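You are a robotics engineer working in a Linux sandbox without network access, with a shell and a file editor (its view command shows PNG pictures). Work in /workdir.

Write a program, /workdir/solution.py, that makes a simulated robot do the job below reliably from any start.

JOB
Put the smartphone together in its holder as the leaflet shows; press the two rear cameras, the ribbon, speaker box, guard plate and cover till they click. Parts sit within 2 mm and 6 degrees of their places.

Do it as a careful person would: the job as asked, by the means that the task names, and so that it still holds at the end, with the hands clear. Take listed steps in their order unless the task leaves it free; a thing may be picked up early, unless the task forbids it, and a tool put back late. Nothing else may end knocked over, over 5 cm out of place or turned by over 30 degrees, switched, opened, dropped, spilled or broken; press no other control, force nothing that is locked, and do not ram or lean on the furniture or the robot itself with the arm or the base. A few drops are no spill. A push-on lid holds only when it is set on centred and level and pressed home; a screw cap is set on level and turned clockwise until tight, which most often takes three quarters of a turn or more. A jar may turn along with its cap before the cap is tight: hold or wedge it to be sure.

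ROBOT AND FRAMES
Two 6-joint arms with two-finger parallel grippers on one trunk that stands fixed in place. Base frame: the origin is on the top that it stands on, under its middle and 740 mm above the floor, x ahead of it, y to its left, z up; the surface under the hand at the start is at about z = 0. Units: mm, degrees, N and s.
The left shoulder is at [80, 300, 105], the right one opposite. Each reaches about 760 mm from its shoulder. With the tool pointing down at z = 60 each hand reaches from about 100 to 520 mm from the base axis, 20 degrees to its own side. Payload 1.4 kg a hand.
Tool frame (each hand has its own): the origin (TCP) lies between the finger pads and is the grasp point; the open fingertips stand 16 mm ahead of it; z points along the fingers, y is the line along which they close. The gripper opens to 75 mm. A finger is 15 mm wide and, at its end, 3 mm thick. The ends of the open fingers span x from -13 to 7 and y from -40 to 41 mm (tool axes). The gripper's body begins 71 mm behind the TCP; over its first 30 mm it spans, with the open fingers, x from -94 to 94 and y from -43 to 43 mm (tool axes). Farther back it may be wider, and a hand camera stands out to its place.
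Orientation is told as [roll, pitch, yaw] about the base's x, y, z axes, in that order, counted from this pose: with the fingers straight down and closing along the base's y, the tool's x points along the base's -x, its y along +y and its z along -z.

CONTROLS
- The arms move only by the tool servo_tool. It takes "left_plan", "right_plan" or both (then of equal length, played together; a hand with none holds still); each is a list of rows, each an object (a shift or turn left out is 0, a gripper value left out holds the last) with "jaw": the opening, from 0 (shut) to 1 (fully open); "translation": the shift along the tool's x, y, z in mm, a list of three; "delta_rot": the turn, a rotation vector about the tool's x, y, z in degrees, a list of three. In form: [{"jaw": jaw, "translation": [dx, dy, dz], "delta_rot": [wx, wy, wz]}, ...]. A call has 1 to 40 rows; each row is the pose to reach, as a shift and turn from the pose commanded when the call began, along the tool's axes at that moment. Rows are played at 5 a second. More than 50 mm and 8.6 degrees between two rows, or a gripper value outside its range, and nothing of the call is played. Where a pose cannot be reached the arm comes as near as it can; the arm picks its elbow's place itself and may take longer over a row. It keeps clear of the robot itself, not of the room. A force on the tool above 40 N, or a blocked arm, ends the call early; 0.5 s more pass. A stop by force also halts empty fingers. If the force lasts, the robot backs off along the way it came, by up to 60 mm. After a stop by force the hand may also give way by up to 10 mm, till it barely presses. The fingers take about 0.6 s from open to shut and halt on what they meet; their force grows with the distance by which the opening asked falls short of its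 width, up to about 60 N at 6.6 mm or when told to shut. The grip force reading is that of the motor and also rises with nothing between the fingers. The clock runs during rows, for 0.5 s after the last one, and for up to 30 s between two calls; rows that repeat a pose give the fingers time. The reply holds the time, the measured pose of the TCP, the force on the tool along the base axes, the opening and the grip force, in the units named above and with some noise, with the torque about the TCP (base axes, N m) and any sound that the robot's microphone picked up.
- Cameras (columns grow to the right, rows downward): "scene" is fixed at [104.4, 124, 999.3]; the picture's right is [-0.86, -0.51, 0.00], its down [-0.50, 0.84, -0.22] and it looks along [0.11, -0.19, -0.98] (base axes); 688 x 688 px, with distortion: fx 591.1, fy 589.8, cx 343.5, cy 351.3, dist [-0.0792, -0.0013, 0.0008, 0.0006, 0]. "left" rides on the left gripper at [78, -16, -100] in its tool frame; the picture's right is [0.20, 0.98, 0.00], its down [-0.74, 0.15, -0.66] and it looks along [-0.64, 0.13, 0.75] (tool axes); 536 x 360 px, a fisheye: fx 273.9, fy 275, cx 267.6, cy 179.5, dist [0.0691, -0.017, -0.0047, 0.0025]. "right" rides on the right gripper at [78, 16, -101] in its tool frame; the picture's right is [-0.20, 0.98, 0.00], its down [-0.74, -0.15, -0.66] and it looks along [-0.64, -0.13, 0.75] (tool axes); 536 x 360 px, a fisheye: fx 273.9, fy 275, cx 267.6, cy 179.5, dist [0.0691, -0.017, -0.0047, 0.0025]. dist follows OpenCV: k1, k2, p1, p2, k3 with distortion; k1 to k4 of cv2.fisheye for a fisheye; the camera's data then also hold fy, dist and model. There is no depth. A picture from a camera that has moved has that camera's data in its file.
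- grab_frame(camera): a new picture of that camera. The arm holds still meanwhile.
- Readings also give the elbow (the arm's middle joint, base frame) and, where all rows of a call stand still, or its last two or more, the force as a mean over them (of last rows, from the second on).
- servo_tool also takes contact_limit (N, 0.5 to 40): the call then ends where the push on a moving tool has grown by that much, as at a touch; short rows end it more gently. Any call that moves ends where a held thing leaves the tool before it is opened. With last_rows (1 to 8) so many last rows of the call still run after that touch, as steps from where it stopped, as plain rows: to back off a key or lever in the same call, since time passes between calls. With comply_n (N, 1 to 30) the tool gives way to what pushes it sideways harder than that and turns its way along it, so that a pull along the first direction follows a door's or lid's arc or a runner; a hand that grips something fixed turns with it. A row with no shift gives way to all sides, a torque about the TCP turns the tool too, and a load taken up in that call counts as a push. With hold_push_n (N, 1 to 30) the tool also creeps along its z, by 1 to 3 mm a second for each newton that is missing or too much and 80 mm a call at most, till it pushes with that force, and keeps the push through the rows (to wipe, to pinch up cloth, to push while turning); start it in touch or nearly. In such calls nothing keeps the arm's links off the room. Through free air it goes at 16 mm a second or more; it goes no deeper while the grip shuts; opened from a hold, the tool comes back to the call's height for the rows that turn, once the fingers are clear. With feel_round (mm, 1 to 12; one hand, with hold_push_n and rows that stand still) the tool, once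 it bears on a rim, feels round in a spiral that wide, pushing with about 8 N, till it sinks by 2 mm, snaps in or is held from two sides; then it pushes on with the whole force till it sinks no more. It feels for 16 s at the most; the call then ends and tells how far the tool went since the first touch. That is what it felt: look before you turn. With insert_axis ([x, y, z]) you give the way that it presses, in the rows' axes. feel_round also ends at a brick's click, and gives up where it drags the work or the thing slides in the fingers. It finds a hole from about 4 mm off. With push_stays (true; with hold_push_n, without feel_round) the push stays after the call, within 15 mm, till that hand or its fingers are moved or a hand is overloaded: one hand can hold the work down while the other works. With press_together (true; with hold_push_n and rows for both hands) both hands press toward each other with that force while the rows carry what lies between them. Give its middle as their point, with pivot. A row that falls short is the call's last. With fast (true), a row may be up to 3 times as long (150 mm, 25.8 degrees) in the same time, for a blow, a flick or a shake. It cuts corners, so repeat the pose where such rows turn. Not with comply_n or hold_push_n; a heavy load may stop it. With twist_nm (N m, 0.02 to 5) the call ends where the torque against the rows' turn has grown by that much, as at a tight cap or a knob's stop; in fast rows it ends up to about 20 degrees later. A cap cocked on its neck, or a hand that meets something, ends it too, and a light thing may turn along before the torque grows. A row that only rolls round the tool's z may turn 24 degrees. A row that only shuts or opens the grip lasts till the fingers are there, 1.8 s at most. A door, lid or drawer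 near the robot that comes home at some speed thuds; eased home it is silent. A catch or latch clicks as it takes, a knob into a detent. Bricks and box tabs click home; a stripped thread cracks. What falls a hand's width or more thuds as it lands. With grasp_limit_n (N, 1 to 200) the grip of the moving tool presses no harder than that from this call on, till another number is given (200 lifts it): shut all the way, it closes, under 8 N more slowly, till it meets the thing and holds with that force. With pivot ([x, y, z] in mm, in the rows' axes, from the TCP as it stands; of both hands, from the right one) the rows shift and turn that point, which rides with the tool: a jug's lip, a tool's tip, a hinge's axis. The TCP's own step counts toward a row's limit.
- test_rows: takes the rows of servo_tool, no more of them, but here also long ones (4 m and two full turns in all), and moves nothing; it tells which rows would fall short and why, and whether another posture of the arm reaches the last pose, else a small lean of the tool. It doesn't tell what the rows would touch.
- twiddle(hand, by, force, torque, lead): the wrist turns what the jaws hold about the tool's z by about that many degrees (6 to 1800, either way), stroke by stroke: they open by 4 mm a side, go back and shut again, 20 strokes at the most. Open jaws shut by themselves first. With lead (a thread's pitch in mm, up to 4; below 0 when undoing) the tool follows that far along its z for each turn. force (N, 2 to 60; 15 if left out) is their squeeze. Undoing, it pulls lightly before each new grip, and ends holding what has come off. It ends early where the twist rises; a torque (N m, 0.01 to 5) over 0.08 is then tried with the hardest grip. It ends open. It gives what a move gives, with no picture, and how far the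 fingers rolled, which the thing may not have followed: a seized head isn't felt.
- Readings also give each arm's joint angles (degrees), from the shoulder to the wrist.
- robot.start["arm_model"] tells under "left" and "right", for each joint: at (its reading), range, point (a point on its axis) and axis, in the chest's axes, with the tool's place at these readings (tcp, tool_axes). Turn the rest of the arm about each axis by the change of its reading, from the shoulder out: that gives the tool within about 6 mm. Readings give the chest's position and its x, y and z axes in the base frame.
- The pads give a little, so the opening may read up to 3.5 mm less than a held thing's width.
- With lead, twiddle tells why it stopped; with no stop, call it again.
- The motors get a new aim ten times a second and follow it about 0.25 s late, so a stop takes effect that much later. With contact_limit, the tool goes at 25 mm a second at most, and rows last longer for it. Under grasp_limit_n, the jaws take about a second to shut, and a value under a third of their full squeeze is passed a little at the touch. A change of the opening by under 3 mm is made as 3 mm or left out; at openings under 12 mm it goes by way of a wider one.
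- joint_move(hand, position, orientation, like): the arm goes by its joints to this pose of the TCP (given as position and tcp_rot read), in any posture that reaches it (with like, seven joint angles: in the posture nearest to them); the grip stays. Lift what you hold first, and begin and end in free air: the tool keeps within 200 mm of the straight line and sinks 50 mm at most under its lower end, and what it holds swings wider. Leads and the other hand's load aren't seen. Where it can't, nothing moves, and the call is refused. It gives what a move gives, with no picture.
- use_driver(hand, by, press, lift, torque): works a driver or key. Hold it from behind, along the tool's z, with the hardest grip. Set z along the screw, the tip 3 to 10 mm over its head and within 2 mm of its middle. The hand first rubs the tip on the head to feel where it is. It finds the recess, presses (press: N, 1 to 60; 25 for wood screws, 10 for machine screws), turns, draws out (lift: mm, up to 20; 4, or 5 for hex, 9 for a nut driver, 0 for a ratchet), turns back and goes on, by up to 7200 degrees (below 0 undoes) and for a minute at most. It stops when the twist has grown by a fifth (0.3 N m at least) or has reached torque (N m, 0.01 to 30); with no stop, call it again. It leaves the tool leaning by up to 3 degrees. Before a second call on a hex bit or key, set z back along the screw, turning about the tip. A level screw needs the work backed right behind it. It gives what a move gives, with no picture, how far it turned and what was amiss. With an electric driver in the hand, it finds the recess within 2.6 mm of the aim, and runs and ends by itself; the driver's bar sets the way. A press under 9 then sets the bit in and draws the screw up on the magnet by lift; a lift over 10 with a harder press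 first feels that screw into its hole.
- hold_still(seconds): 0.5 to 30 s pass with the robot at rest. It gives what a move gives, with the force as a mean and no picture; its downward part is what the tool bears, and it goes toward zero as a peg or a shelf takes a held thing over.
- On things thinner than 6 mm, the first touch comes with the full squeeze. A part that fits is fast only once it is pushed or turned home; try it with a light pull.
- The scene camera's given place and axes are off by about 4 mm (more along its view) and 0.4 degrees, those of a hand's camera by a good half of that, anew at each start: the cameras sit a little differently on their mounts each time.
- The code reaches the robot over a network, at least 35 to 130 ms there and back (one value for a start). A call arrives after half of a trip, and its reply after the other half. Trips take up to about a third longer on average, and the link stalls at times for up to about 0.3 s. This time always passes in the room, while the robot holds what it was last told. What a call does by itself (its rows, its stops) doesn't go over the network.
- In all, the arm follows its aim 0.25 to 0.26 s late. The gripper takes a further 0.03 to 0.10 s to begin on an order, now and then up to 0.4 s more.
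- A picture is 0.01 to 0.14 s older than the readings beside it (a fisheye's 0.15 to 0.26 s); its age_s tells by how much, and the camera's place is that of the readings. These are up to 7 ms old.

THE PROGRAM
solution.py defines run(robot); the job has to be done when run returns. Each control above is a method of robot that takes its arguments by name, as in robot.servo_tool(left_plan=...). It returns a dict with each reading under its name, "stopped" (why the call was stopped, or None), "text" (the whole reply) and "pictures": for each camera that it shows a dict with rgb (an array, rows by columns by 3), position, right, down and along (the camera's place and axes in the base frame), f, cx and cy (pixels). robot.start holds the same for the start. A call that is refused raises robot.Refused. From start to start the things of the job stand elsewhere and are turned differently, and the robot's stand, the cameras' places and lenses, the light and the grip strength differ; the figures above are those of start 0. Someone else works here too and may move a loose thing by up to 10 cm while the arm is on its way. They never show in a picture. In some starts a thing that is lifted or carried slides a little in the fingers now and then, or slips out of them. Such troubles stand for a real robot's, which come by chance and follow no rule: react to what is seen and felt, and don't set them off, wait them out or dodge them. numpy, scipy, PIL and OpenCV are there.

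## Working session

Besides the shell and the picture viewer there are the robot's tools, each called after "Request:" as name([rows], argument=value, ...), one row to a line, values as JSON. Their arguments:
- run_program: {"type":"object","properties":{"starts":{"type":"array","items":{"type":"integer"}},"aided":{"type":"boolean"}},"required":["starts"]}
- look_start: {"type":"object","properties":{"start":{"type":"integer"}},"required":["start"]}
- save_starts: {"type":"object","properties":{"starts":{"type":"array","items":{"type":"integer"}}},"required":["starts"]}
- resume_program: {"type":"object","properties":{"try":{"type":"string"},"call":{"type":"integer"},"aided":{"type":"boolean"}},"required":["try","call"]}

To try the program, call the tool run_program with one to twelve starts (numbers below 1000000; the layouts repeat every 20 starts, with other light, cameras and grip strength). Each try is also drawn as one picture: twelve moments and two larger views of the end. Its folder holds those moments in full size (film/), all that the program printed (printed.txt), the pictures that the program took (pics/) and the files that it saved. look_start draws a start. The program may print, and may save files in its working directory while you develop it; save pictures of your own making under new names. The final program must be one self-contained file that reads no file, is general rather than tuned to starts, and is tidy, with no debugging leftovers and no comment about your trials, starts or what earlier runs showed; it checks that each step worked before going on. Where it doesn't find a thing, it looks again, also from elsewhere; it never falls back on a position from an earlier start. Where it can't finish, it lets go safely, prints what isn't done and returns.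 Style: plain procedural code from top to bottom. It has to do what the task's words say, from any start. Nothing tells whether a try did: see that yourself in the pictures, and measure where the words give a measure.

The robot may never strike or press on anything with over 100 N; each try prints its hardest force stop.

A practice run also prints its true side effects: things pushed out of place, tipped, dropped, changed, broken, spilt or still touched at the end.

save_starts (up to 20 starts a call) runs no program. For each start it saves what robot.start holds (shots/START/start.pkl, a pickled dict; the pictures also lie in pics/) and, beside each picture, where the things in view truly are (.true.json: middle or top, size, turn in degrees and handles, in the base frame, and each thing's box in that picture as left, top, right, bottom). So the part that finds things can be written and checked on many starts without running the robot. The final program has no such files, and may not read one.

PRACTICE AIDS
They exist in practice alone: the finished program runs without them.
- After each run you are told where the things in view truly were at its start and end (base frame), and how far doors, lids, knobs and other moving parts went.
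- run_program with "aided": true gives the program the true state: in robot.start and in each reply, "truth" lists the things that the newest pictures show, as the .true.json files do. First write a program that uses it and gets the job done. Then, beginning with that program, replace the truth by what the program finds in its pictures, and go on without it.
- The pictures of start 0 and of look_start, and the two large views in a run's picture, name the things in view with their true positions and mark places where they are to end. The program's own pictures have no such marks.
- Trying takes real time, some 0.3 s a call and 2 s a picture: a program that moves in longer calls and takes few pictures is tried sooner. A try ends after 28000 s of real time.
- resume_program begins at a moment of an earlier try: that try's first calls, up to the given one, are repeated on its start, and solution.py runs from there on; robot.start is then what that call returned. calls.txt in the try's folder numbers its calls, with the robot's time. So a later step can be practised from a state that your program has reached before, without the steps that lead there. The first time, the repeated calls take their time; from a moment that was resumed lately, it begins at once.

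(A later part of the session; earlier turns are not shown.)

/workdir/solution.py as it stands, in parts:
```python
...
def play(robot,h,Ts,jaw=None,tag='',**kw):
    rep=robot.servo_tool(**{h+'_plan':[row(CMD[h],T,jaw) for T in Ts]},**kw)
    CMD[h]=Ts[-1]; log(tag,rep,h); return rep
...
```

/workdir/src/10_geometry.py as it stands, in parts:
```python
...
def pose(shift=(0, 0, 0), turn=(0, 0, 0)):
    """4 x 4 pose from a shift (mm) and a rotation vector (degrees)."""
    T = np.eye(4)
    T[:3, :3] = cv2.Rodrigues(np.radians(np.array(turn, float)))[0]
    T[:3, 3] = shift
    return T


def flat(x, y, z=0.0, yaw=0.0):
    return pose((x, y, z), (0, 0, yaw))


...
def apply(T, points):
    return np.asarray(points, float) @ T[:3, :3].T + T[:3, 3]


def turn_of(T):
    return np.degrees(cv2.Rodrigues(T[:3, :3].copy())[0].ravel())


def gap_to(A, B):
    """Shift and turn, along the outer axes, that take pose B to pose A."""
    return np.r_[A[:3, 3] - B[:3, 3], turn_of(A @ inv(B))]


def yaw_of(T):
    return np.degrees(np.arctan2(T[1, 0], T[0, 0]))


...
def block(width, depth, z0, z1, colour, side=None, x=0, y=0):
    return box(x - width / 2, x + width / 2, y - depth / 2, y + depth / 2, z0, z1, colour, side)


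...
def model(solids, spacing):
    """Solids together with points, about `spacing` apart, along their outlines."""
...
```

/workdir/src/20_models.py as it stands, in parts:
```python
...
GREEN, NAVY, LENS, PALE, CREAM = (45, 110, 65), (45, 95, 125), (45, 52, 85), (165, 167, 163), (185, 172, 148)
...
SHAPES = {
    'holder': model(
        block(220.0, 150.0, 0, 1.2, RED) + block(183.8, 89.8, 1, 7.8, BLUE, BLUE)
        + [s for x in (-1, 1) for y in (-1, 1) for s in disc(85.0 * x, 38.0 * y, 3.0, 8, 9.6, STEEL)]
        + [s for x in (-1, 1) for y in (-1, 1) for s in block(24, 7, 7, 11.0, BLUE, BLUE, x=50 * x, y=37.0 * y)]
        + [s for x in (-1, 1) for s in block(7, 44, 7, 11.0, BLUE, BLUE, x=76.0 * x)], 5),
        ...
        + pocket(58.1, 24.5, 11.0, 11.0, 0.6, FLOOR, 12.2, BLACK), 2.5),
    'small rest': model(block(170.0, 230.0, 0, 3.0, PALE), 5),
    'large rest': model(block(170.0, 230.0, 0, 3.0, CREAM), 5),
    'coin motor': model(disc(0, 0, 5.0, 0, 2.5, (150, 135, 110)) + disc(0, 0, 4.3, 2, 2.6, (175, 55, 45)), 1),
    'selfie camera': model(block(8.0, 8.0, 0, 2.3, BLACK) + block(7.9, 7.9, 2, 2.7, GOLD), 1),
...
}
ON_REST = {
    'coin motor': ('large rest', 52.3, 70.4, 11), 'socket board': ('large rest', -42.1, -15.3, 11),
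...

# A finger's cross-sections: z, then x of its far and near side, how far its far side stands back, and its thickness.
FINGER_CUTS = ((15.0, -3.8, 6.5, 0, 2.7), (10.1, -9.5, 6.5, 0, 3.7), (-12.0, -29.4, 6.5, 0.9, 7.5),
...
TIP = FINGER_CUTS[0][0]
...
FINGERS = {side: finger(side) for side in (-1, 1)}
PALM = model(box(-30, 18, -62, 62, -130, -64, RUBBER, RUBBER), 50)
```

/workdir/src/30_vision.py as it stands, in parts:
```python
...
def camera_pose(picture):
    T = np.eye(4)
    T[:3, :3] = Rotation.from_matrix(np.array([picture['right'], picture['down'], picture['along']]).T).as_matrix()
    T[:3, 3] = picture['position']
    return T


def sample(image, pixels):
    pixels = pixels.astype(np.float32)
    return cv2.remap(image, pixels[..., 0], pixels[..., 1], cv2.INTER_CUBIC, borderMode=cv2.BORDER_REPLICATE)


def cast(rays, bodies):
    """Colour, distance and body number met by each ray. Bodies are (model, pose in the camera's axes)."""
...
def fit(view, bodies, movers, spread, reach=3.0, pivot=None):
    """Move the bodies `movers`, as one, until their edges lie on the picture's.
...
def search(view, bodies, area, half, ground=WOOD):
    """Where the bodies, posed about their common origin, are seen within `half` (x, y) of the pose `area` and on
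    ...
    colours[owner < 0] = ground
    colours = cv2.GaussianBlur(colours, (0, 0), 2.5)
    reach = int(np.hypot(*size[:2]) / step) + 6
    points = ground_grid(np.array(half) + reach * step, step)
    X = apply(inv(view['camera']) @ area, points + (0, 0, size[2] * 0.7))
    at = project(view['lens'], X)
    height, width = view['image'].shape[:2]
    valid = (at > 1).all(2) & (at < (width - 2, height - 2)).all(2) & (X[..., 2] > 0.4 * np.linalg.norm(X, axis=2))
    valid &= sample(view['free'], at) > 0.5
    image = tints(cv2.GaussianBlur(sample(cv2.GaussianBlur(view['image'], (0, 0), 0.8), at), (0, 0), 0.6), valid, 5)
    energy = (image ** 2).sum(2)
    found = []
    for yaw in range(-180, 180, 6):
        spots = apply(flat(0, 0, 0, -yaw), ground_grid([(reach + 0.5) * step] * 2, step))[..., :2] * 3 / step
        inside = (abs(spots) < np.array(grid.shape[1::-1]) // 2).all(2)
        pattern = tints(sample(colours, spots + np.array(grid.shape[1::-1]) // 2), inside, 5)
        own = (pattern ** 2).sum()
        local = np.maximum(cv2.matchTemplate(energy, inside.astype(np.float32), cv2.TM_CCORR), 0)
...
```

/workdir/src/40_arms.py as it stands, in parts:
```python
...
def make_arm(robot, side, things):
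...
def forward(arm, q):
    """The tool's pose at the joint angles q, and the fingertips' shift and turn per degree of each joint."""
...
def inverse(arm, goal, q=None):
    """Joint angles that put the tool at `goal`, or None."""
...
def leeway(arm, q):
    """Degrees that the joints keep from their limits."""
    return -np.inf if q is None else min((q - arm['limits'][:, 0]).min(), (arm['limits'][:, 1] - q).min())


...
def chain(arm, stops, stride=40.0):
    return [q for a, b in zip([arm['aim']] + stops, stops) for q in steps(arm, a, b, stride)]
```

```bash
cd /workdir; python - <<'E'
s=open('src/30_vision.py').read()
s=s.replace("""    valid &= sample(view['free'], at) > 0.5\n""","""    if view['blockers']:
        clear = cast(X / np.linalg.norm(X, axis=2, keepdims=True), view['blockers'])[2] < 0
        valid &= cv2.erode(clear.astype(np.uint8), np.ones((3, 3))) > 0
""")
open('src/30_vision.py','w').write(s)
s=open('src/20_models.py').read()
a=s.index('ON_REST = {'); b=s.index('# A finger')
s=s[:a]+'''# Each part's rest, its place there and the size of the pedestal under it.
ON_REST = {
    'coin motor': ('large rest', (52.3, 70.4, 11), (6.0, 6.0)),
    'socket board': ('large rest', (-42.1, -15.3, 11), (14.0, 28.0)),
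    'pouch battery': ('large rest', (-32.0, 70.2, 11), (41.0, 33.0)),
    'link ribbon': ('large rest', (0.0, -85.2, 9), (54.0, 6.5)),
    'speaker box': ('large rest', (38.3, -14.9, 11), (14.0, 26.0)),
    'selfie camera': ('small rest', (0.1, -14.9, 11), (5.0, 5.0)),
    'ear speaker': ('small rest', (-55.1, -14.9, 11), (5.0, 8.5)),
    'motherboard': ('small rest', (-42.3, 71.3, 11), (19.0, 37.0)),
    'small camera': ('small rest', (35.3, -80.1, 11), (6.0, 6.0)),
    'large camera': ('small rest', (-40.0, -80.2, 11), (8.0, 8.0)),
    'guard plate': ('small rest', (38.2, 68.4, 11), (19.0, 27.0)),
    'finger reader': ('small rest', (55.3, -15.0, 11), (7.5, 7.5)),
}


def rest(name, colour):
    pedestals = [block(*size, 2, 11, colour, x=x, y=y)[0] for where, (x, y, _), size in ON_REST.values() if where == name]
    return model(block(170, 230, 0, 3, colour) + pedestals, 3)


SHAPES.update({'small rest': rest('small rest', PALE), 'large rest': rest('large rest', CREAM)})

'''+s[b:]
s=s.replace("""    'small rest': model(block(170.0, 230.0, 0, 3.0, PALE), 5),
    'large rest': model(block(170.0, 230.0, 0, 3.0, CREAM), 5),
""","")
open('src/20_models.py','w').write(s)
E
cat > src/50_moves.py <<'E'
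# ---------------------------------------------------------------- moves

CRUISE = 62.0  # height of the TCP on its way


def raised(T, by):
    return pose((0, 0, by)) @ T


def within_reach(arm, goal):
    """Joint angles for `goal`, or for the nearest pose that is drawn in toward the arm's foot and turned less."""
    toward = np.r_[arm['points'][0, :2] - goal[:2, 3], 0]
    for share in np.arange(0, 0.6, 0.025):
        q = inverse(arm, pose(toward * share) @ goal)
        if q is not None:
            q[5] = np.clip(q[5], arm['limits'][5, 0] + 4, arm['limits'][5, 1] - 4)
        if leeway(arm, q) > 3:
            return q
    return arm['aim']


def route(arm, goal):
    """Stops on the way to `goal`: up to cruising height and down again, unless it is close by."""
    here = forward(arm, arm['aim'])[0]
    way = gap_to(goal, here)
    if np.linalg.norm(way[:2]) < 8 + 0.5 * abs(way[2]) and np.linalg.norm(way[3:]) < 10:
        return []
    return [within_reach(arm, raised(T, CRUISE - T[2, 3])) for T in (here, goal) if T[2, 3] < CRUISE - 5]


def travel(arm, goal, gap=None):
    q = within_reach(arm, goal)
    return play(arm, chain(arm, route(arm, goal) + [q]) + [q], gap)


def run_up(arm, q, height):
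    """A joint motion that brings the fingertips straight down by `height` to q, and in which every joint turns."""
    J = forward(arm, q)[1][:3]
    options = []
    for elbow in (-1.2, 1.2):
        turn = np.array([1.0, 0, elbow, 0, 0, 1.0])
        turn[[1, 3, 4]] = np.linalg.solve(J[:, [1, 3, 4]], (0, 0, -height) - J @ turn)
        options.append(turn)
    return max(options, key=lambda turn: min(abs(turn[[1, 3]])))


def settle(arm, goal, gap=None, height=7.0, rows=5):
    """Come down on `goal` slowly and with all joints turning the same way each time, so friction and play repeat."""
    q = inverse(arm, goal)
    if leeway(arm, q) < 1:
        return travel(arm, goal, gap)
    turn = run_up(arm, q, height)
    lead = np.sign(turn) * FRICTION
    start = np.clip(q - turn - lead + arm['trail'], *(arm['limits'] + (0.5, -0.5)).T)
    ramp = [q - turn * t + lead + arm['trail'] for t in np.linspace(1.15, 0, rows + 1)]
    text = play(arm, chain(arm, route(arm, raised(goal, height)) + [start]) + [start] + ramp + ramp[-1:], gap)
    arm['missed'] = q - arm['joints']
    return text


def park(arm):
    outward = np.sign(arm['points'][0, 1]) * 30
    foot = flat(*arm['points'][0, :2], 0, outward)
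    here = forward(arm, arm['aim'])[0]
    way = here[:2, 3] - foot[:2, 3]
    drawn_in = flat(*foot[:2, 3], 0, np.degrees(np.arctan2(way[1], way[0]))) @ flat(210, 0, 130) @ DOWN
    stops = route(arm, drawn_in) + [within_reach(arm, drawn_in), within_reach(arm, foot @ flat(210, 0, 130) @ DOWN)]
    play(arm, chain(arm, stops))


E
cat > src/60_seeing.py <<'E'
# ---------------------------------------------------------------- keeping track of things
# things[name] is (what it lies on or the side of the hand that holds it, its pose there). What stands on the table
# has no entry; each arm keeps its own pose for it in arm['sees'], since the two arms' readings err differently.


def where(arm, name):
    if name == arm['side']:
        return arm['pose']
    if name not in arm['things']:
        return arm['sees'][name]
    parent, T = arm['things'][name]
    return where(arm, parent) @ T


def lineage(arm, name):
    return [name] + (lineage(arm, arm['things'][name][0]) if name in arm['things'] else [])


def put(arm, name, T, parent=None):
    """Record that `name` was seen at pose T, on `parent` or where it was before."""
    if parent is None and name not in arm['things']:
        arm['sees'][name] = T
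    else:
        parent = parent or arm['things'][name][0]
        arm['things'][name] = (parent, inv(where(arm, parent)) @ T)


def hand_bodies(arm):
    T = inv(arm['mount'])
    return [(FINGERS[side], T @ pose((0, side * arm['gap'] / 2, 0))) for side in (-1, 1)] + [(PALM, T)]


def view_of(picture, camera, blockers=()):
    return {'lens': picture, 'image': picture['rgb'].astype(np.float32), 'camera': camera, 'blockers': list(blockers)}


def look(arm):
    picture = arm['robot'].grab_frame(camera=arm['side'])['pictures'][arm['side']]
    return view_of(picture, arm['pose'] @ arm['mount'], hand_bodies(arm))


def find_fingers(arm, views):
    """Set the camera's place on the hand from where the open fingers stand in its pictures."""
    results = []
    for view in views:
        bodies, share = fit(view, hand_bodies(arm), [0, 1, 2], np.array([3, 3, 3, 0.25, 0.25, 0.25]), 20, inv(arm['mount']))
        if share > 0.6:
            results.append(gap_to(arm['mount'] @ bodies[2][1], np.eye(4)))
    if results:
        error = np.median(results, axis=0)
        arm['mount'] = inv(pose(error[:3], error[3:])) @ arm['mount']
    return len(results)


def track(arm, view, name, station, spread, reach=3.0, pivot=None):
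    """Fit `name`, with all that lies on it, to a picture of `station`. Returns its pose and the share confirmed."""
    names = [n for n in SHAPES if lineage(arm, n)[-1] in (station, arm['side'])]
    to_camera = inv(view['camera'])
    bodies = [(SHAPES[n], to_camera @ where(arm, n)) for n in names] + view['blockers']
    movers = [k for k, n in enumerate(names) if name in lineage(arm, n)]
    pivot = to_camera @ (where(arm, name) if pivot is None else pivot)
    bodies, share = fit(view, bodies, movers, np.array(spread, float), reach, pivot)
    return view['camera'] @ bodies[names.index(name)][1], share


def sight(arm, view, station, doubt):
    """Update the pose of a station from a picture; `doubt` (mm) is how far it may have seemed to move."""
    pivot = pose(apply(arm['pose'], (0, 0, TIP)))
    for wider in (doubt, 12, 25):
        if wider >= doubt:
            T, share = track(arm, view, station, station, [wider] * 3 + [wider / 3] * 3, min(2.5 * wider + 1, 45), pivot)
            if share > 0.5:
                put(arm, station, T)
                break
    return share


def first_things():
    things = {name: (where, flat(*place)) for name, (where, place, _) in ON_REST.items()}
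    return {**things, 'frame': ('holder', np.eye(4))}


def group(arm, station):
    """The bodies of a station, posed about its origin."""
    unit = {**arm, 'sees': {station: np.eye(4)}}
    return [(SHAPES[n], where(unit, n)) for n in SHAPES if lineage(arm, n)[-1] == station]


E
cat > dev/harness.py <<'E'


# ================================================================ dev harness
import pickle, time
np.set_printoptions(suppress=True, linewidth=200, precision=2)
LOG = []; T0 = time.time(); LAST = {}
class Spy:
    def __init__(s, r): s.r = r; s.start = r.start; s.Refused = r.Refused; s.n = 0
    def __getattr__(s, k):
        f = getattr(s.r, k)
        def g(**kw):
            rep = f(**kw); s.n += 1; LAST['n'] = s.n
            if rep.get('truth'): LAST['truth'] = {**LAST.get('truth', {}), **{t['name']: t for t in rep['truth']}}
            if k != 'grab_frame':
                LAST['rep'] = rep
                LOG.append(dict(kind='call', n=s.n, name=k, kw=kw, rep={a: b for a, b in rep.items() if a not in ('pictures', 'truth')}))
                extra = [l for l in rep['text'].split('\n') if not l.startswith(('time_s', 'left_', 'right_', 'chest', 'left joints', 'right joints'))]
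                if extra: print('   [%d]' % s.n, ' | '.join(extra)[:200])
            return rep
        return g
_look = look
def look(arm):
    v = _look(arm)
    LOG.append(dict(kind='view', n=LAST.get('n'), side=arm['side'], pic=v['lens'], tag=LAST.get('tag'), view=v, arm=arm))
    freeze(LOG[-1]); [freeze(l, True) for l in [l for l in LOG if l['kind'] == 'view'][-2:-1]]
    return v
def freeze(l, late=False):
    a = l['arm']
    if not late:
        l.update(pose=a['pose'].copy(), mount=a['mount'].copy(), gap=a['gap'], aim=a['aim'].copy(), joints=a['joints'].copy(), before=(dict(a['things']), dict(a['sees'])), truth=LAST.get('truth'))
    else:
        l.update(after=(dict(a['things']), dict(a['sees']))); del l['view'], l['arm']
def dump():
    [freeze(l, True) for l in LOG if l['kind'] == 'view' and 'arm' in l]
    pickle.dump(LOG, open('log.pkl', 'wb')); print('real s', round(time.time() - T0), 'cpu', round(time.process_time()), 'calls', LAST.get('n'), 'sim', LAST['rep']['time_s'])
def coarse(robot, arms):
    v = view_of(robot.start['pictures']['scene'], camera_pose(robot.start['pictures']['scene']))
    for st in ('holder', 'small rest', 'large rest', 'rear cover'):
        r = search(v, group(arms[0], st), flat(300, -100), (250, 550))
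        T = [T for s, T in r if st == 'rear cover' or -150 < yaw_of(T) < -30][0]
        for a in arms: a['sees'][st] = T
def setup(robot):
    things = first_things()
    arms = [make_arm(robot, s, things) for s in ('left', 'right')]
    for a in arms: find_fingers(a, [view_of(robot.start['pictures'][a['side']], None)])
    coarse(robot, arms)
    return arms
def run(robot):
    try: experiment(Spy(robot))
    finally: dump()
E
cat > dev/e6.py <<'E'
def experiment(robot):
    arms = setup(robot); rng = np.random.default_rng(0)
    for a in arms: park(a)
    for a in arms:
        for st, pts in (('holder', [(-60, 0), (60, 0)]), ('small rest', [(0, -15), (-40, 70), (35, -80)]), ('large rest', [(52, 70), (0, -85)])):
            if np.linalg.norm(a['sees'][st][:2, 3] - a['points'][0, :2]) > 470: continue
            first = True
            for p in pts:
                for yaw, z in ((90, 75), (90, 42), (0, 42), (180, 42)):
                    S = a['sees'][st]; g = flat(*apply(S, (*p, 0))[:2], z + apply(S, (*p, 0))[2], yaw_of(S) + yaw) @ DOWN
                    if leeway(a, inverse(a, g)) < 5 or (z > 70 and not first) or (z < 70 and first): continue
                    settle(a, g); v = look(a); t = time.time(); sh = sight(a, v, st, 12 if first else 5); first = False
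                    S2 = a['sees'][st]; tip = apply(a['pose'], (0, 0, TIP))
                    print(a['side'][0], st[:5], p, yaw, z, 'sh %.2f' % sh, 'S', S2[:3, 3].round(0), 'tilt', turn_of(S2 @ flat(0, 0, 0, -yaw_of(S2)))[:2].round(1), 'yaw %.1f' % yaw_of(S2), 'dtip', (apply(inv(S2), tip) - apply(inv(S), tip)).round(1), 'miss', a['missed'].round(1))
        park(a)
E
cat > mk.sh <<'E'
#!/bin/sh
cd /workdir
if [ -n "$1" ]; then cat src/[0-9]*.py dev/harness.py dev/$1.py > solution.py; else cat src/[0-9]*.py > solution.py; fi
python -m py_compile solution.py
E
chmod +x mk.sh; ./mk.sh e6
```

```text
(no output)
```

Request:
run_program(starts=[0,3,5])

```text
start 0: the program ran to its end; ended at 132 s after 52 calls; force stops 0; side effects: none; picture: runs/008_start0/film.png
truly, at the start (base frame, mm): ear speaker middle [290.0, 238.0, 13.0], turned -92.0 degrees; selfie camera middle [287.0, 183.0, 13.0], turned -92.0 degrees; coin motor middle [391.0, -366.0, 13.0], turned -90.0 degrees; motherboard middle [375.0, 221.0, 12.0], turned -92.0 degrees; socket board middle [306.0, -273.0, 13.0], turned -90.0 degrees; pouch battery middle [391.0, -282.0, 13.0], turned -90.0 degrees; finger reader middle [285.0, 128.0, 12.0], turned -92.0 degrees; large camera middle [224.0, 225.0, 15.0], turned -92.0 degrees; small camera middle [221.0, 150.0, 14.0], turned -92.0 degrees; link ribbon middle [236.0, -315.0, 10.0], turned -90.0 degrees; speaker box middle [306.0, -353.0, 12.0], turned -90.0 degrees; guard plate middle [369.0, 141.0, 12.0], turned -92.0 degrees; rear cover middle [433.0, -97.0, 4.0], turned 99.0 degrees; large parts rest middle [321.0, -315.0, 6.0], turned -90.0 degrees; green slim plug middle [395.0, 406.0, 4.0], turned -90.0 degrees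; small parts rest middle [302.0, 182.0, 6.0], turned -92.0 degrees
truly, at the end (base frame, mm): ear speaker middle [290.0, 238.0, 13.0], turned -92.0 degrees; selfie camera middle [287.0, 183.0, 13.0], turned -92.0 degrees; coin motor middle [391.0, -366.0, 13.0], turned -90.0 degrees; motherboard middle [375.0, 221.0, 12.0], turned -92.0 degrees; socket board middle [306.0, -273.0, 13.0], turned -90.0 degrees; pouch battery middle [391.0, -282.0, 13.0], turned -90.0 degrees; finger reader middle [285.0, 128.0, 12.0], turned -92.0 degrees; large camera middle [224.0, 225.0, 15.0], turned -92.0 degrees; small camera middle [221.0, 150.0, 14.0], turned -92.0 degrees; link ribbon middle [236.0, -315.0, 10.0], turned -90.0 degrees; speaker box middle [306.0, -353.0, 12.0], turned -90.0 degrees; guard plate middle [369.0, 141.0, 12.0], turned -92.0 degrees; rear cover middle [433.0, -97.0, 4.0], turned 99.0 degrees; green dock lead middle [290.0, 425.0, 2.0]; green slim plug middle [395.0, 406.0, 4.0], turned -90.0 degrees; green wide plug middle [394.0, 446.0, 4.0], turned -90.0 degrees
.90 S [302. 178.  -1.] tilt [-0.9 -1.4] yaw -93.6 dtip [-2.  -0.9 -0.5] miss [-0.  -0.3 -0.1  0.1  0.2  0.2]
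l small (-40, 70) 180 42 sh 0.87 S [301. 180.  -1.] tilt [-0.7 -1.4] yaw -93.6 dtip [ 1.5  0.5 -1.1] miss [ 0.2 -0.3  0.   0.3 -0.   0.3]
l small (35, -80) 90 42 sh 0.83 S [301. 174.   1.] tilt [-1.2 -0.6] yaw -93.6 dtip [-5.6  0.  -2.5] miss [ 0.2 -0.7  0.4 -0.1  0.1  0.3]
l small (35, -80) 0 42 sh 0.82 S [300. 171.   0.] tilt [-1.7 -0.8] yaw -93.6 dtip [-2.7  0.1  0.5] miss [-0.  -0.6 -0.9  0.3 -0.1 -0.2]
r holde (-60, 0) 90 75 sh 0.93 S [291. -39.   2.] tilt [0.6 1.2] yaw -88.8 dtip [ 5.7  4.8 -2.7] miss [-0.2 -0.3  0.3 -0.2  0.  -0.1]
r holde (-60, 0) 90 42 sh 0.88 S [291. -40.   2.] tilt [0.5 1.5] yaw -88.8 dtip [-0.7 -0.9  0.3] miss [-0.1 -0.3  0.3 -0.3  0.1 -0.1]
r holde (-60, 0) 180 42 sh 0.93 S [293. -40.   2.] tilt [0.4 1.1] yaw -88.8 dtip [ 0.5 -1.7 -0. ] miss [ 0.1  0.   0.2 -0.1  0.3  0.2]
r holde (60, 0) 90 42 sh 0.92 S [289. -40.   2.] tilt [0.6 1.2] yaw -88.8 dtip [-0.1  4.1  0.1] miss [ 0.1 -0.3  0.2  0.   0.2 -0.1]
r holde (60, 0) 180 42 sh 0.93 S [291. -40.   1.] tilt [0.3 1.2] yaw -88.8 dtip [ 0.1 -1.8  0.5] miss [-0.1 -0.4  0.4 -0.1  0.  -0. ]
r large (52, 70) 90 75 sh 0.85 S [ 318. -316.    1.] tilt [0.5 0.6] yaw -88.3 dtip [8.7 4.1 0.6] miss [-0.  -0.6  0.5 -0.4  0.   0.1]
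r large (52, 70) 90 42 sh 0.81 S [ 319. -315.    1.] tilt [0.5 0.7] yaw -88.4 dtip [ 0.  -0.7 -0.4] miss [ 0.1 -0.5  0.3 -0.1  0.4  0.1]
r large (52, 70) 0 42 sh 0.74 S [ 319. -314.    1.] tilt [0.4 0.5] yaw -88.4 dtip [ 1.1 -0.3 -0. ] miss [ 0.1 -0.4  0.4 -0.2  0.   0. ]
r large (52, 70) 180 42 sh 0.74 S [ 320. -315.    0.] tilt [0.2 0.7] yaw -88.3 dtip [-0.8 -1.3  0.6] miss [ 0.1 -0.5  0.1  0.   0.2  0.3]
r large (0, -85) 90 42 sh 0.80 S [ 320. -312.   -2.] tilt [0.4 0.9] yaw -88.3 dtip [ 3.1 -0.1  1.6] miss [ 0.1 -0.9 -0.7  0.1  0.1  0.4]
r large (0, -85) 0 42 sh 0.66 S [ 321. -310.   -1.] tilt [0.6 0.5] yaw -88.3 dtip [ 1.7 -0.3 -0.2] miss [ 0.3 -1.  -0.6  0.1  0.3  0.2]
   [50] right hand out of reach, approached as far as the arm can: row 12 (row 12: the arm would meet the robot's body; short by 2.0 mm and 6.0 degrees)
r large (0, -85) 180 42 sh 0.84 S [ 320. -309.   -1.] tilt [0.6 0.8] yaw -87.4 dtip [-1.   0.5 -0.2] miss [ 16.   -0.9   4.9  -5.5   0.  -85.7]
   [52] right hand out of reach, approached as far as the arm can: row 13 (row 13: joint 4 at its end (1 is at the shoulder); short by 4.0 mm and 3.0 degrees)
real s 109 cpu 6 calls 52 sim 131.6

start 3: the program ran to its end; ended at 131 s after 54 calls; force stops 0; side effects: none; picture: runs/008_start3/film.png
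truly, at the start (base frame, mm): ear speaker middle [183.0, 144.0, 13.0], turned -60.0 degrees; selfie camera middle [210.0, 96.0, 13.0], turned -60.0 degrees; coin motor middle [336.0, -480.0, 13.0], turned -100.0 degrees; motherboard middle [264.0, 176.0, 12.0], turned -60.0 degrees; socket board middle [269.0, -373.0, 13.0], turned -100.0 degrees; pouch battery middle [351.0, -397.0, 13.0], turned -100.0 degrees; finger reader middle [238.0, 49.0, 12.0], turned -60.0 degrees; large camera middle [134.0, 98.0, 15.0], turned -60.0 degrees; small camera middle [172.0, 34.0, 14.0], turned -60.0 degrees; link ribbon middle [193.0, -402.0, 10.0], turned -100.0 degrees; speaker box middle [255.0, -451.0, 12.0], turned -100.0 degrees; guard plate middle [301.0, 105.0, 12.0], turned -60.0 degrees; rear cover middle [418.0, -168.0, 4.0], turned 84.0 degrees; green slim plug middle [395.0, 306.0, 4.0], turned -90.0 degrees; green wide plug middle [394.0, 346.0, 4.0], turned -90.0 degrees; yellow round plug middle [397.0, 394.0, 5.0], turned -90.0 degrees
truly, at the end (base frame, mm): ear speaker middle [183.0, 144.0, 13.0], turned -60.0 degrees; selfie camera middle [210.0, 96.0, 13.0], turned -60.0 degrees; coin motor middle [336.0, -480.0, 13.0], turned -100.0 degrees; motherboard middle [264.0, 176.0, 12.0], turned -60.0 degrees; socket board middle [269.0, -373.0, 13.0], turned -100.0 degrees; pouch battery middle [351.0, -397.0, 13.0], turned -100.0 degrees; finger reader middle [238.0, 49.0, 12.0], turned -60.0 degrees; large camera middle [134.0, 98.0, 15.0], turned -60.0 degrees; small camera middle [172.0, 34.0, 14.0], turned -60.0 degrees; link ribbon middle [193.0, -402.0, 10.0], turned -100.0 degrees; speaker box middle [255.0, -451.0, 12.0], turned -100.0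 degrees; guard plate middle [301.0, 105.0, 12.0], turned -60.0 degrees; rear cover middle [418.0, -168.0, 4.0], turned 84.0 degrees; yellow dock lead middle [290.0, 414.0, 2.0]; green dock lead middle [290.0, 325.0, 2.0]; black dock lead middle [290.0, 501.0, 2.0]
3 dtip [-1.7  0.1 -1.4] miss [ 0.1 -0.4  0.2 -0.   0.2  0.3]
r holde (60, 0) 90 42 sh 0.91 S [ 294. -142.   -1.] tilt [-1.4  0.7] yaw -91.3 dtip [ 1.1 -2.5  4.7] miss [ 0.  -0.5  0.2 -0.1 -0.1 -0. ]
r holde (60, 0) 0 42 sh 0.86 S [ 295. -142.   -2.] tilt [-1.2  0.7] yaw -91.3 dtip [-0.4 -1.4  1.5] miss [ 0.1 -0.6  0.3 -0.1  0.1  0.1]
r holde (60, 0) 180 42 sh 0.86 S [ 294. -143.   -1.] tilt [-1.8  0.1] yaw -91.3 dtip [-0.8  1.3 -2.1] miss [-0.1 -0.8 -0.6  0.1  0.1  0.1]
r small (0, -15) 90 75 sh 0.93 S [224. 102.   4.] tilt [-0.7 -0.5] yaw -61.3 dtip [-3.5 -6.4 -4.4] miss [-0.  -0.2  0.4 -0.4 -0.  -0. ]
r small (0, -15) 90 42 sh 0.89 S [223. 103.   4.] tilt [-0.7 -0.6] yaw -61.3 dtip [ 1.3 -0.1  0.1] miss [ 0.  -0.2  0.3 -0.3 -0.1  0.1]
r small (0, -15) 180 42 sh 0.86 S [224. 101.   6.] tilt [-0.5 -0.8] yaw -61.2 dtip [-1.8  0.1 -2. ] miss [ 0.1  0.1 -0.1 -0.   0.1  0.4]
r small (35, -80) 90 42 sh 0.84 S [226. 102.   3.] tilt [-0.6 -0.3] yaw -61.3 dtip [-0.1 -1.6  3. ] miss [ 0.1 -0.2  0.2 -0.2  0.3  0.1]
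r small (35, -80) 180 42 sh 0.83 S [226. 101.   6.] tilt [-0.4 -0.8] yaw -61.3 dtip [-1.2  0.  -2. ] miss [-0.  -0.3  0.2 -0.2  0.2  0.1]
r large (52, 70) 90 75 sh 0.83 S [ 275. -415.    1.] tilt [-1.2  2.1] yaw -101.1 dtip [  5.7 -11.5  -0.2] miss [-0.  -0.4  0.4 -0.2 -0.1  0.1]
r large (52, 70) 90 42 sh 0.84 S [ 276. -414.    2.] tilt [-1.3  2.1] yaw -101.3 dtip [ 1.  -0.7 -1.2] miss [-0.  -0.4  0.6 -0.4 -0.  -0. ]
r large (52, 70) 0 42 sh 0.74 S [ 277. -415.   -0.] tilt [-0.9  2.1] yaw -101.3 dtip [-0.5 -1.3  2.4] miss [-0.1 -0.3  0.3 -0.1 -0.   0. ]
r large (52, 70) 180 42 sh 0.77 S [ 275. -417.    1.] tilt [-1.6  1.8] yaw -101.2 dtip [-2.1  1.6 -2.1] miss [-0.  -0.4  0.3 -0.1 -0.1  0.1]
r large (0, -85) 90 42 sh 0.80 S [ 273. -420.   -2.] tilt [-1.3  2.3] yaw -101.3 dtip [-2.9  0.9  2. ] miss [-0.3 -0.9 -0.6  0.2 -0.2 -0.1]
r large (0, -85) 0 42 sh 0.71 S [ 274. -419.   -4.] tilt [-0.6  2.2] yaw -101.1 dtip [ 0.3 -1.   1.7] miss [ 0.2 -1.1 -0.5  0.2  0.1  0.3]
   [52] right hand out of reach, approached as far as the arm can: row 9 (row 9: the arm would meet the robot's body; short by 3.0 mm and 8.0 degrees)
r large (0, -85) 180 42 sh 0.83 S [ 272. -418.   -4.] tilt [-0.7  2.4] yaw -100.5 dtip [-0.5  2.2 -0.2] miss [  19.1   -6.8    8.9   -3.    -0.  -107.7]
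   [54] right hand out of reach, approached as far as the arm can: row 12 (row 12: joint 4 at its end (1 is at the shoulder); short by 5.0 mm and 4.0 degrees)
real s 109 cpu 6 calls 54 sim 131.3

start 5: the program ran to its end; ended at 142 s after 56 calls; force stops 0; side effects: none; picture: runs/008_start5/film.png
truly, at the start (base frame, mm): ear speaker middle [275.0, 32.0, 13.0], turned -110.0 degrees; coin motor middle [229.0, -583.0, 13.0], turned -110.0 degrees; motherboard middle [352.0, -10.0, 12.0], turned -110.0 degrees; socket board middle [180.0, -466.0, 13.0], turned -110.0 degrees; pouch battery middle [257.0, -504.0, 13.0], turned -110.0 degrees; finger reader middle [237.0, -72.0, 12.0], turned -110.0 degrees; large camera middle [209.0, 40.0, 15.0], turned -110.0 degrees; small camera middle [183.0, -30.0, 14.0], turned -110.0 degrees; link ribbon middle [100.0, -482.0, 10.0], turned -110.0 degrees; speaker box middle [154.0, -542.0, 12.0], turned -110.0 degrees; guard plate middle [321.0, -84.0, 12.0], turned -110.0 degrees; rear cover middle [381.0, -254.0, 6.0], turned -24.0 degrees; yellow wide plug middle [344.0, 284.0, 4.0], turned -90.0 degrees; black slim plug middle [345.0, 332.0, 4.0], turned -90.0 degrees; yellow round plug middle [347.0, 244.0, 5.0], turned -90.0 degrees; black wide plug middle [344.0, 372.0, 4.0], turned -90.0 degrees
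truly, at the end (base frame, mm): ear speaker middle [275.0, 32.0, 13.0], turned -110.0 degrees; selfie camera middle [256.0, -20.0, 13.0], turned -110.0 degrees; coin motor middle [229.0, -583.0, 13.0], turned -110.0 degrees; motherboard middle [352.0, -10.0, 12.0], turned -110.0 degrees; socket board middle [180.0, -466.0, 13.0], turned -110.0 degrees; pouch battery middle [257.0, -504.0, 13.0], turned -110.0 degrees; finger reader middle [237.0, -72.0, 12.0], turned -110.0 degrees; large camera middle [209.0, 40.0, 15.0], turned -110.0 degrees; small camera middle [183.0, -30.0, 14.0], turned -110.0 degrees; link ribbon middle [100.0, -482.0, 10.0], turned -110.0 degrees; speaker box middle [154.0, -542.0, 12.0], turned -110.0 degrees; guard plate middle [321.0, -84.0, 12.0], turned -110.0 degrees; rear cover middle [381.0, -254.0, 6.0], turned -24.0 degrees; black dock lead middle [240.0, 351.0, 2.0]; smartphone frame middle [243.0, -290.0, 12.0], turned -90.0 degrees; black wide plug middle [344.0, 372.0, 4.0], turned -90.0 degrees
90 S [ 244. -286.   -1.] tilt [ 1.2 -2. ] yaw -88.4 dtip [-0.3  1.2 -0.2] miss [-0.  -0.6  0.5 -0.4 -0.   0.2]
r holde (-60, 0) 0 42 sh 0.86 S [ 244. -286.    0.] tilt [ 0.9 -2.7] yaw -88.3 dtip [ 0.  -0.1 -1.4] miss [-0.1 -0.9 -0.8  0.1  0.   0. ]
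r holde (-60, 0) 180 42 sh 0.93 S [ 244. -282.   -2.] tilt [ 1.7 -2.1] yaw -88.5 dtip [ 3.9 -0.3  1.3] miss [ 0.1 -1.2 -0.4  0.1  0.2  0. ]
r holde (60, 0) 90 42 sh 0.93 S [ 242. -293.   -1.] tilt [-0.4 -2.4] yaw -88.5 dtip [-10.4   2.2  -2.5] miss [ 0.2 -0.9 -0.6  0.2  0.2  0.3]
r holde (60, 0) 0 42 sh 0.89 S [ 241. -295.   -0.] tilt [-1.1 -2.3] yaw -88.6 dtip [-1.9  1.5 -1.6] miss [-0.  -0.6  0.3 -0.2 -0.1 -0.2]
r holde (60, 0) 180 42 sh 0.87 S [ 244. -291.    1.] tilt [-0.3 -2.6] yaw -88.5 dtip [ 3.9 -3.4 -0.7] miss [-0.  -1.  -0.5  0.   0.3 -0.1]
r small (0, -15) 90 75 sh 0.98 S [265. -13.   2.] tilt [ 2.4 -1.1] yaw -108.7 dtip [ 6.6 14.2 -1.6] miss [ 0.2 -0.3  0.3 -0.1  0.2  0.3]
r small (0, -15) 90 42 sh 0.88 S [264. -13.   2.] tilt [ 2.6 -1.1] yaw -108.7 dtip [-0.8  0.4 -0.2] miss [ 0.1 -0.3  0.4 -0.1  0.   0.2]
r small (0, -15) 180 42 sh 0.88 S [264. -12.   1.] tilt [ 2.7 -0.8] yaw -108.6 dtip [0.7 0.5 1.1] miss [ 0.1 -0.2  0.3 -0.1  0.3  0.3]
r small (-40, 70) 90 42 sh 0.86 S [267. -17.  -2.] tilt [ 2.1 -1.7] yaw -108.5 dtip [-2.9 -3.7  1.7] miss [ 0.1 -0.3  0.5 -0.1 -0.  -0. ]
r small (-40, 70) 180 42 sh 0.92 S [266. -16.  -2.] tilt [ 2.2 -1.3] yaw -108.5 dtip [0.4 1.2 0.5] miss [ 0.  -0.4  0.9 -0.4  0.1  0.2]
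r small (35, -80) 90 42 sh 0.79 S [262. -11.   4.] tilt [ 2.9 -0.8] yaw -108.7 dtip [ 3.7  5.  -6.8] miss [ 0.1 -0.5  0.4 -0.2 -0.1 -0.2]
r small (35, -80) 180 42 sh 0.83 S [262. -10.   2.] tilt [ 2.8 -0.4] yaw -108.7 dtip [1.1 0.3 1.6] miss [-0.  -0.6  0.6 -0.2 -0.   0.1]
r large (52, 70) 90 75 sh 0.96 S [ 175. -526.   -4.] tilt [-2.4 -1.6] yaw -107.8 dtip [-11.8   9.3  -0.5] miss [ 0.2 -0.3  0.3 -0.   0.3  0.2]
r large (52, 70) 90 42 sh 0.79 S [ 174. -525.   -3.] tilt [-2.5 -1.1] yaw -107.9 dtip [ 1.1  2.1 -0.5] miss [ 0.1 -0.4  0.5 -0.4  0.1  0. ]
r large (52, 70) 0 42 sh 0.78 S [ 172. -524.   -3.] tilt [-2.9 -0.7] yaw -108.1 dtip [-0.1  1.8 -0.3] miss [ 0.1 -0.5  0.5 -0.3 -0.   0.2]
r large (0, -85) 90 42 sh 0.67 S [ 173. -524.    3.] tilt [-3.3 -0.3] yaw -108.1 dtip [ 0.6 -1.3 -6.8] miss [ 0.  -0.9 -0.6 -0.1  0.1  0.1]
r large (0, -85) 0 42 sh 0.70 S [ 170. -523.    3.] tilt [-3.   0.1] yaw -108.0 dtip [-0.4  2.7 -0.1] miss [ 0.1 -0.6  0.3 -0.4  0.1  0.1]
real s 116 cpu 6 calls 56 sim 141.6
```

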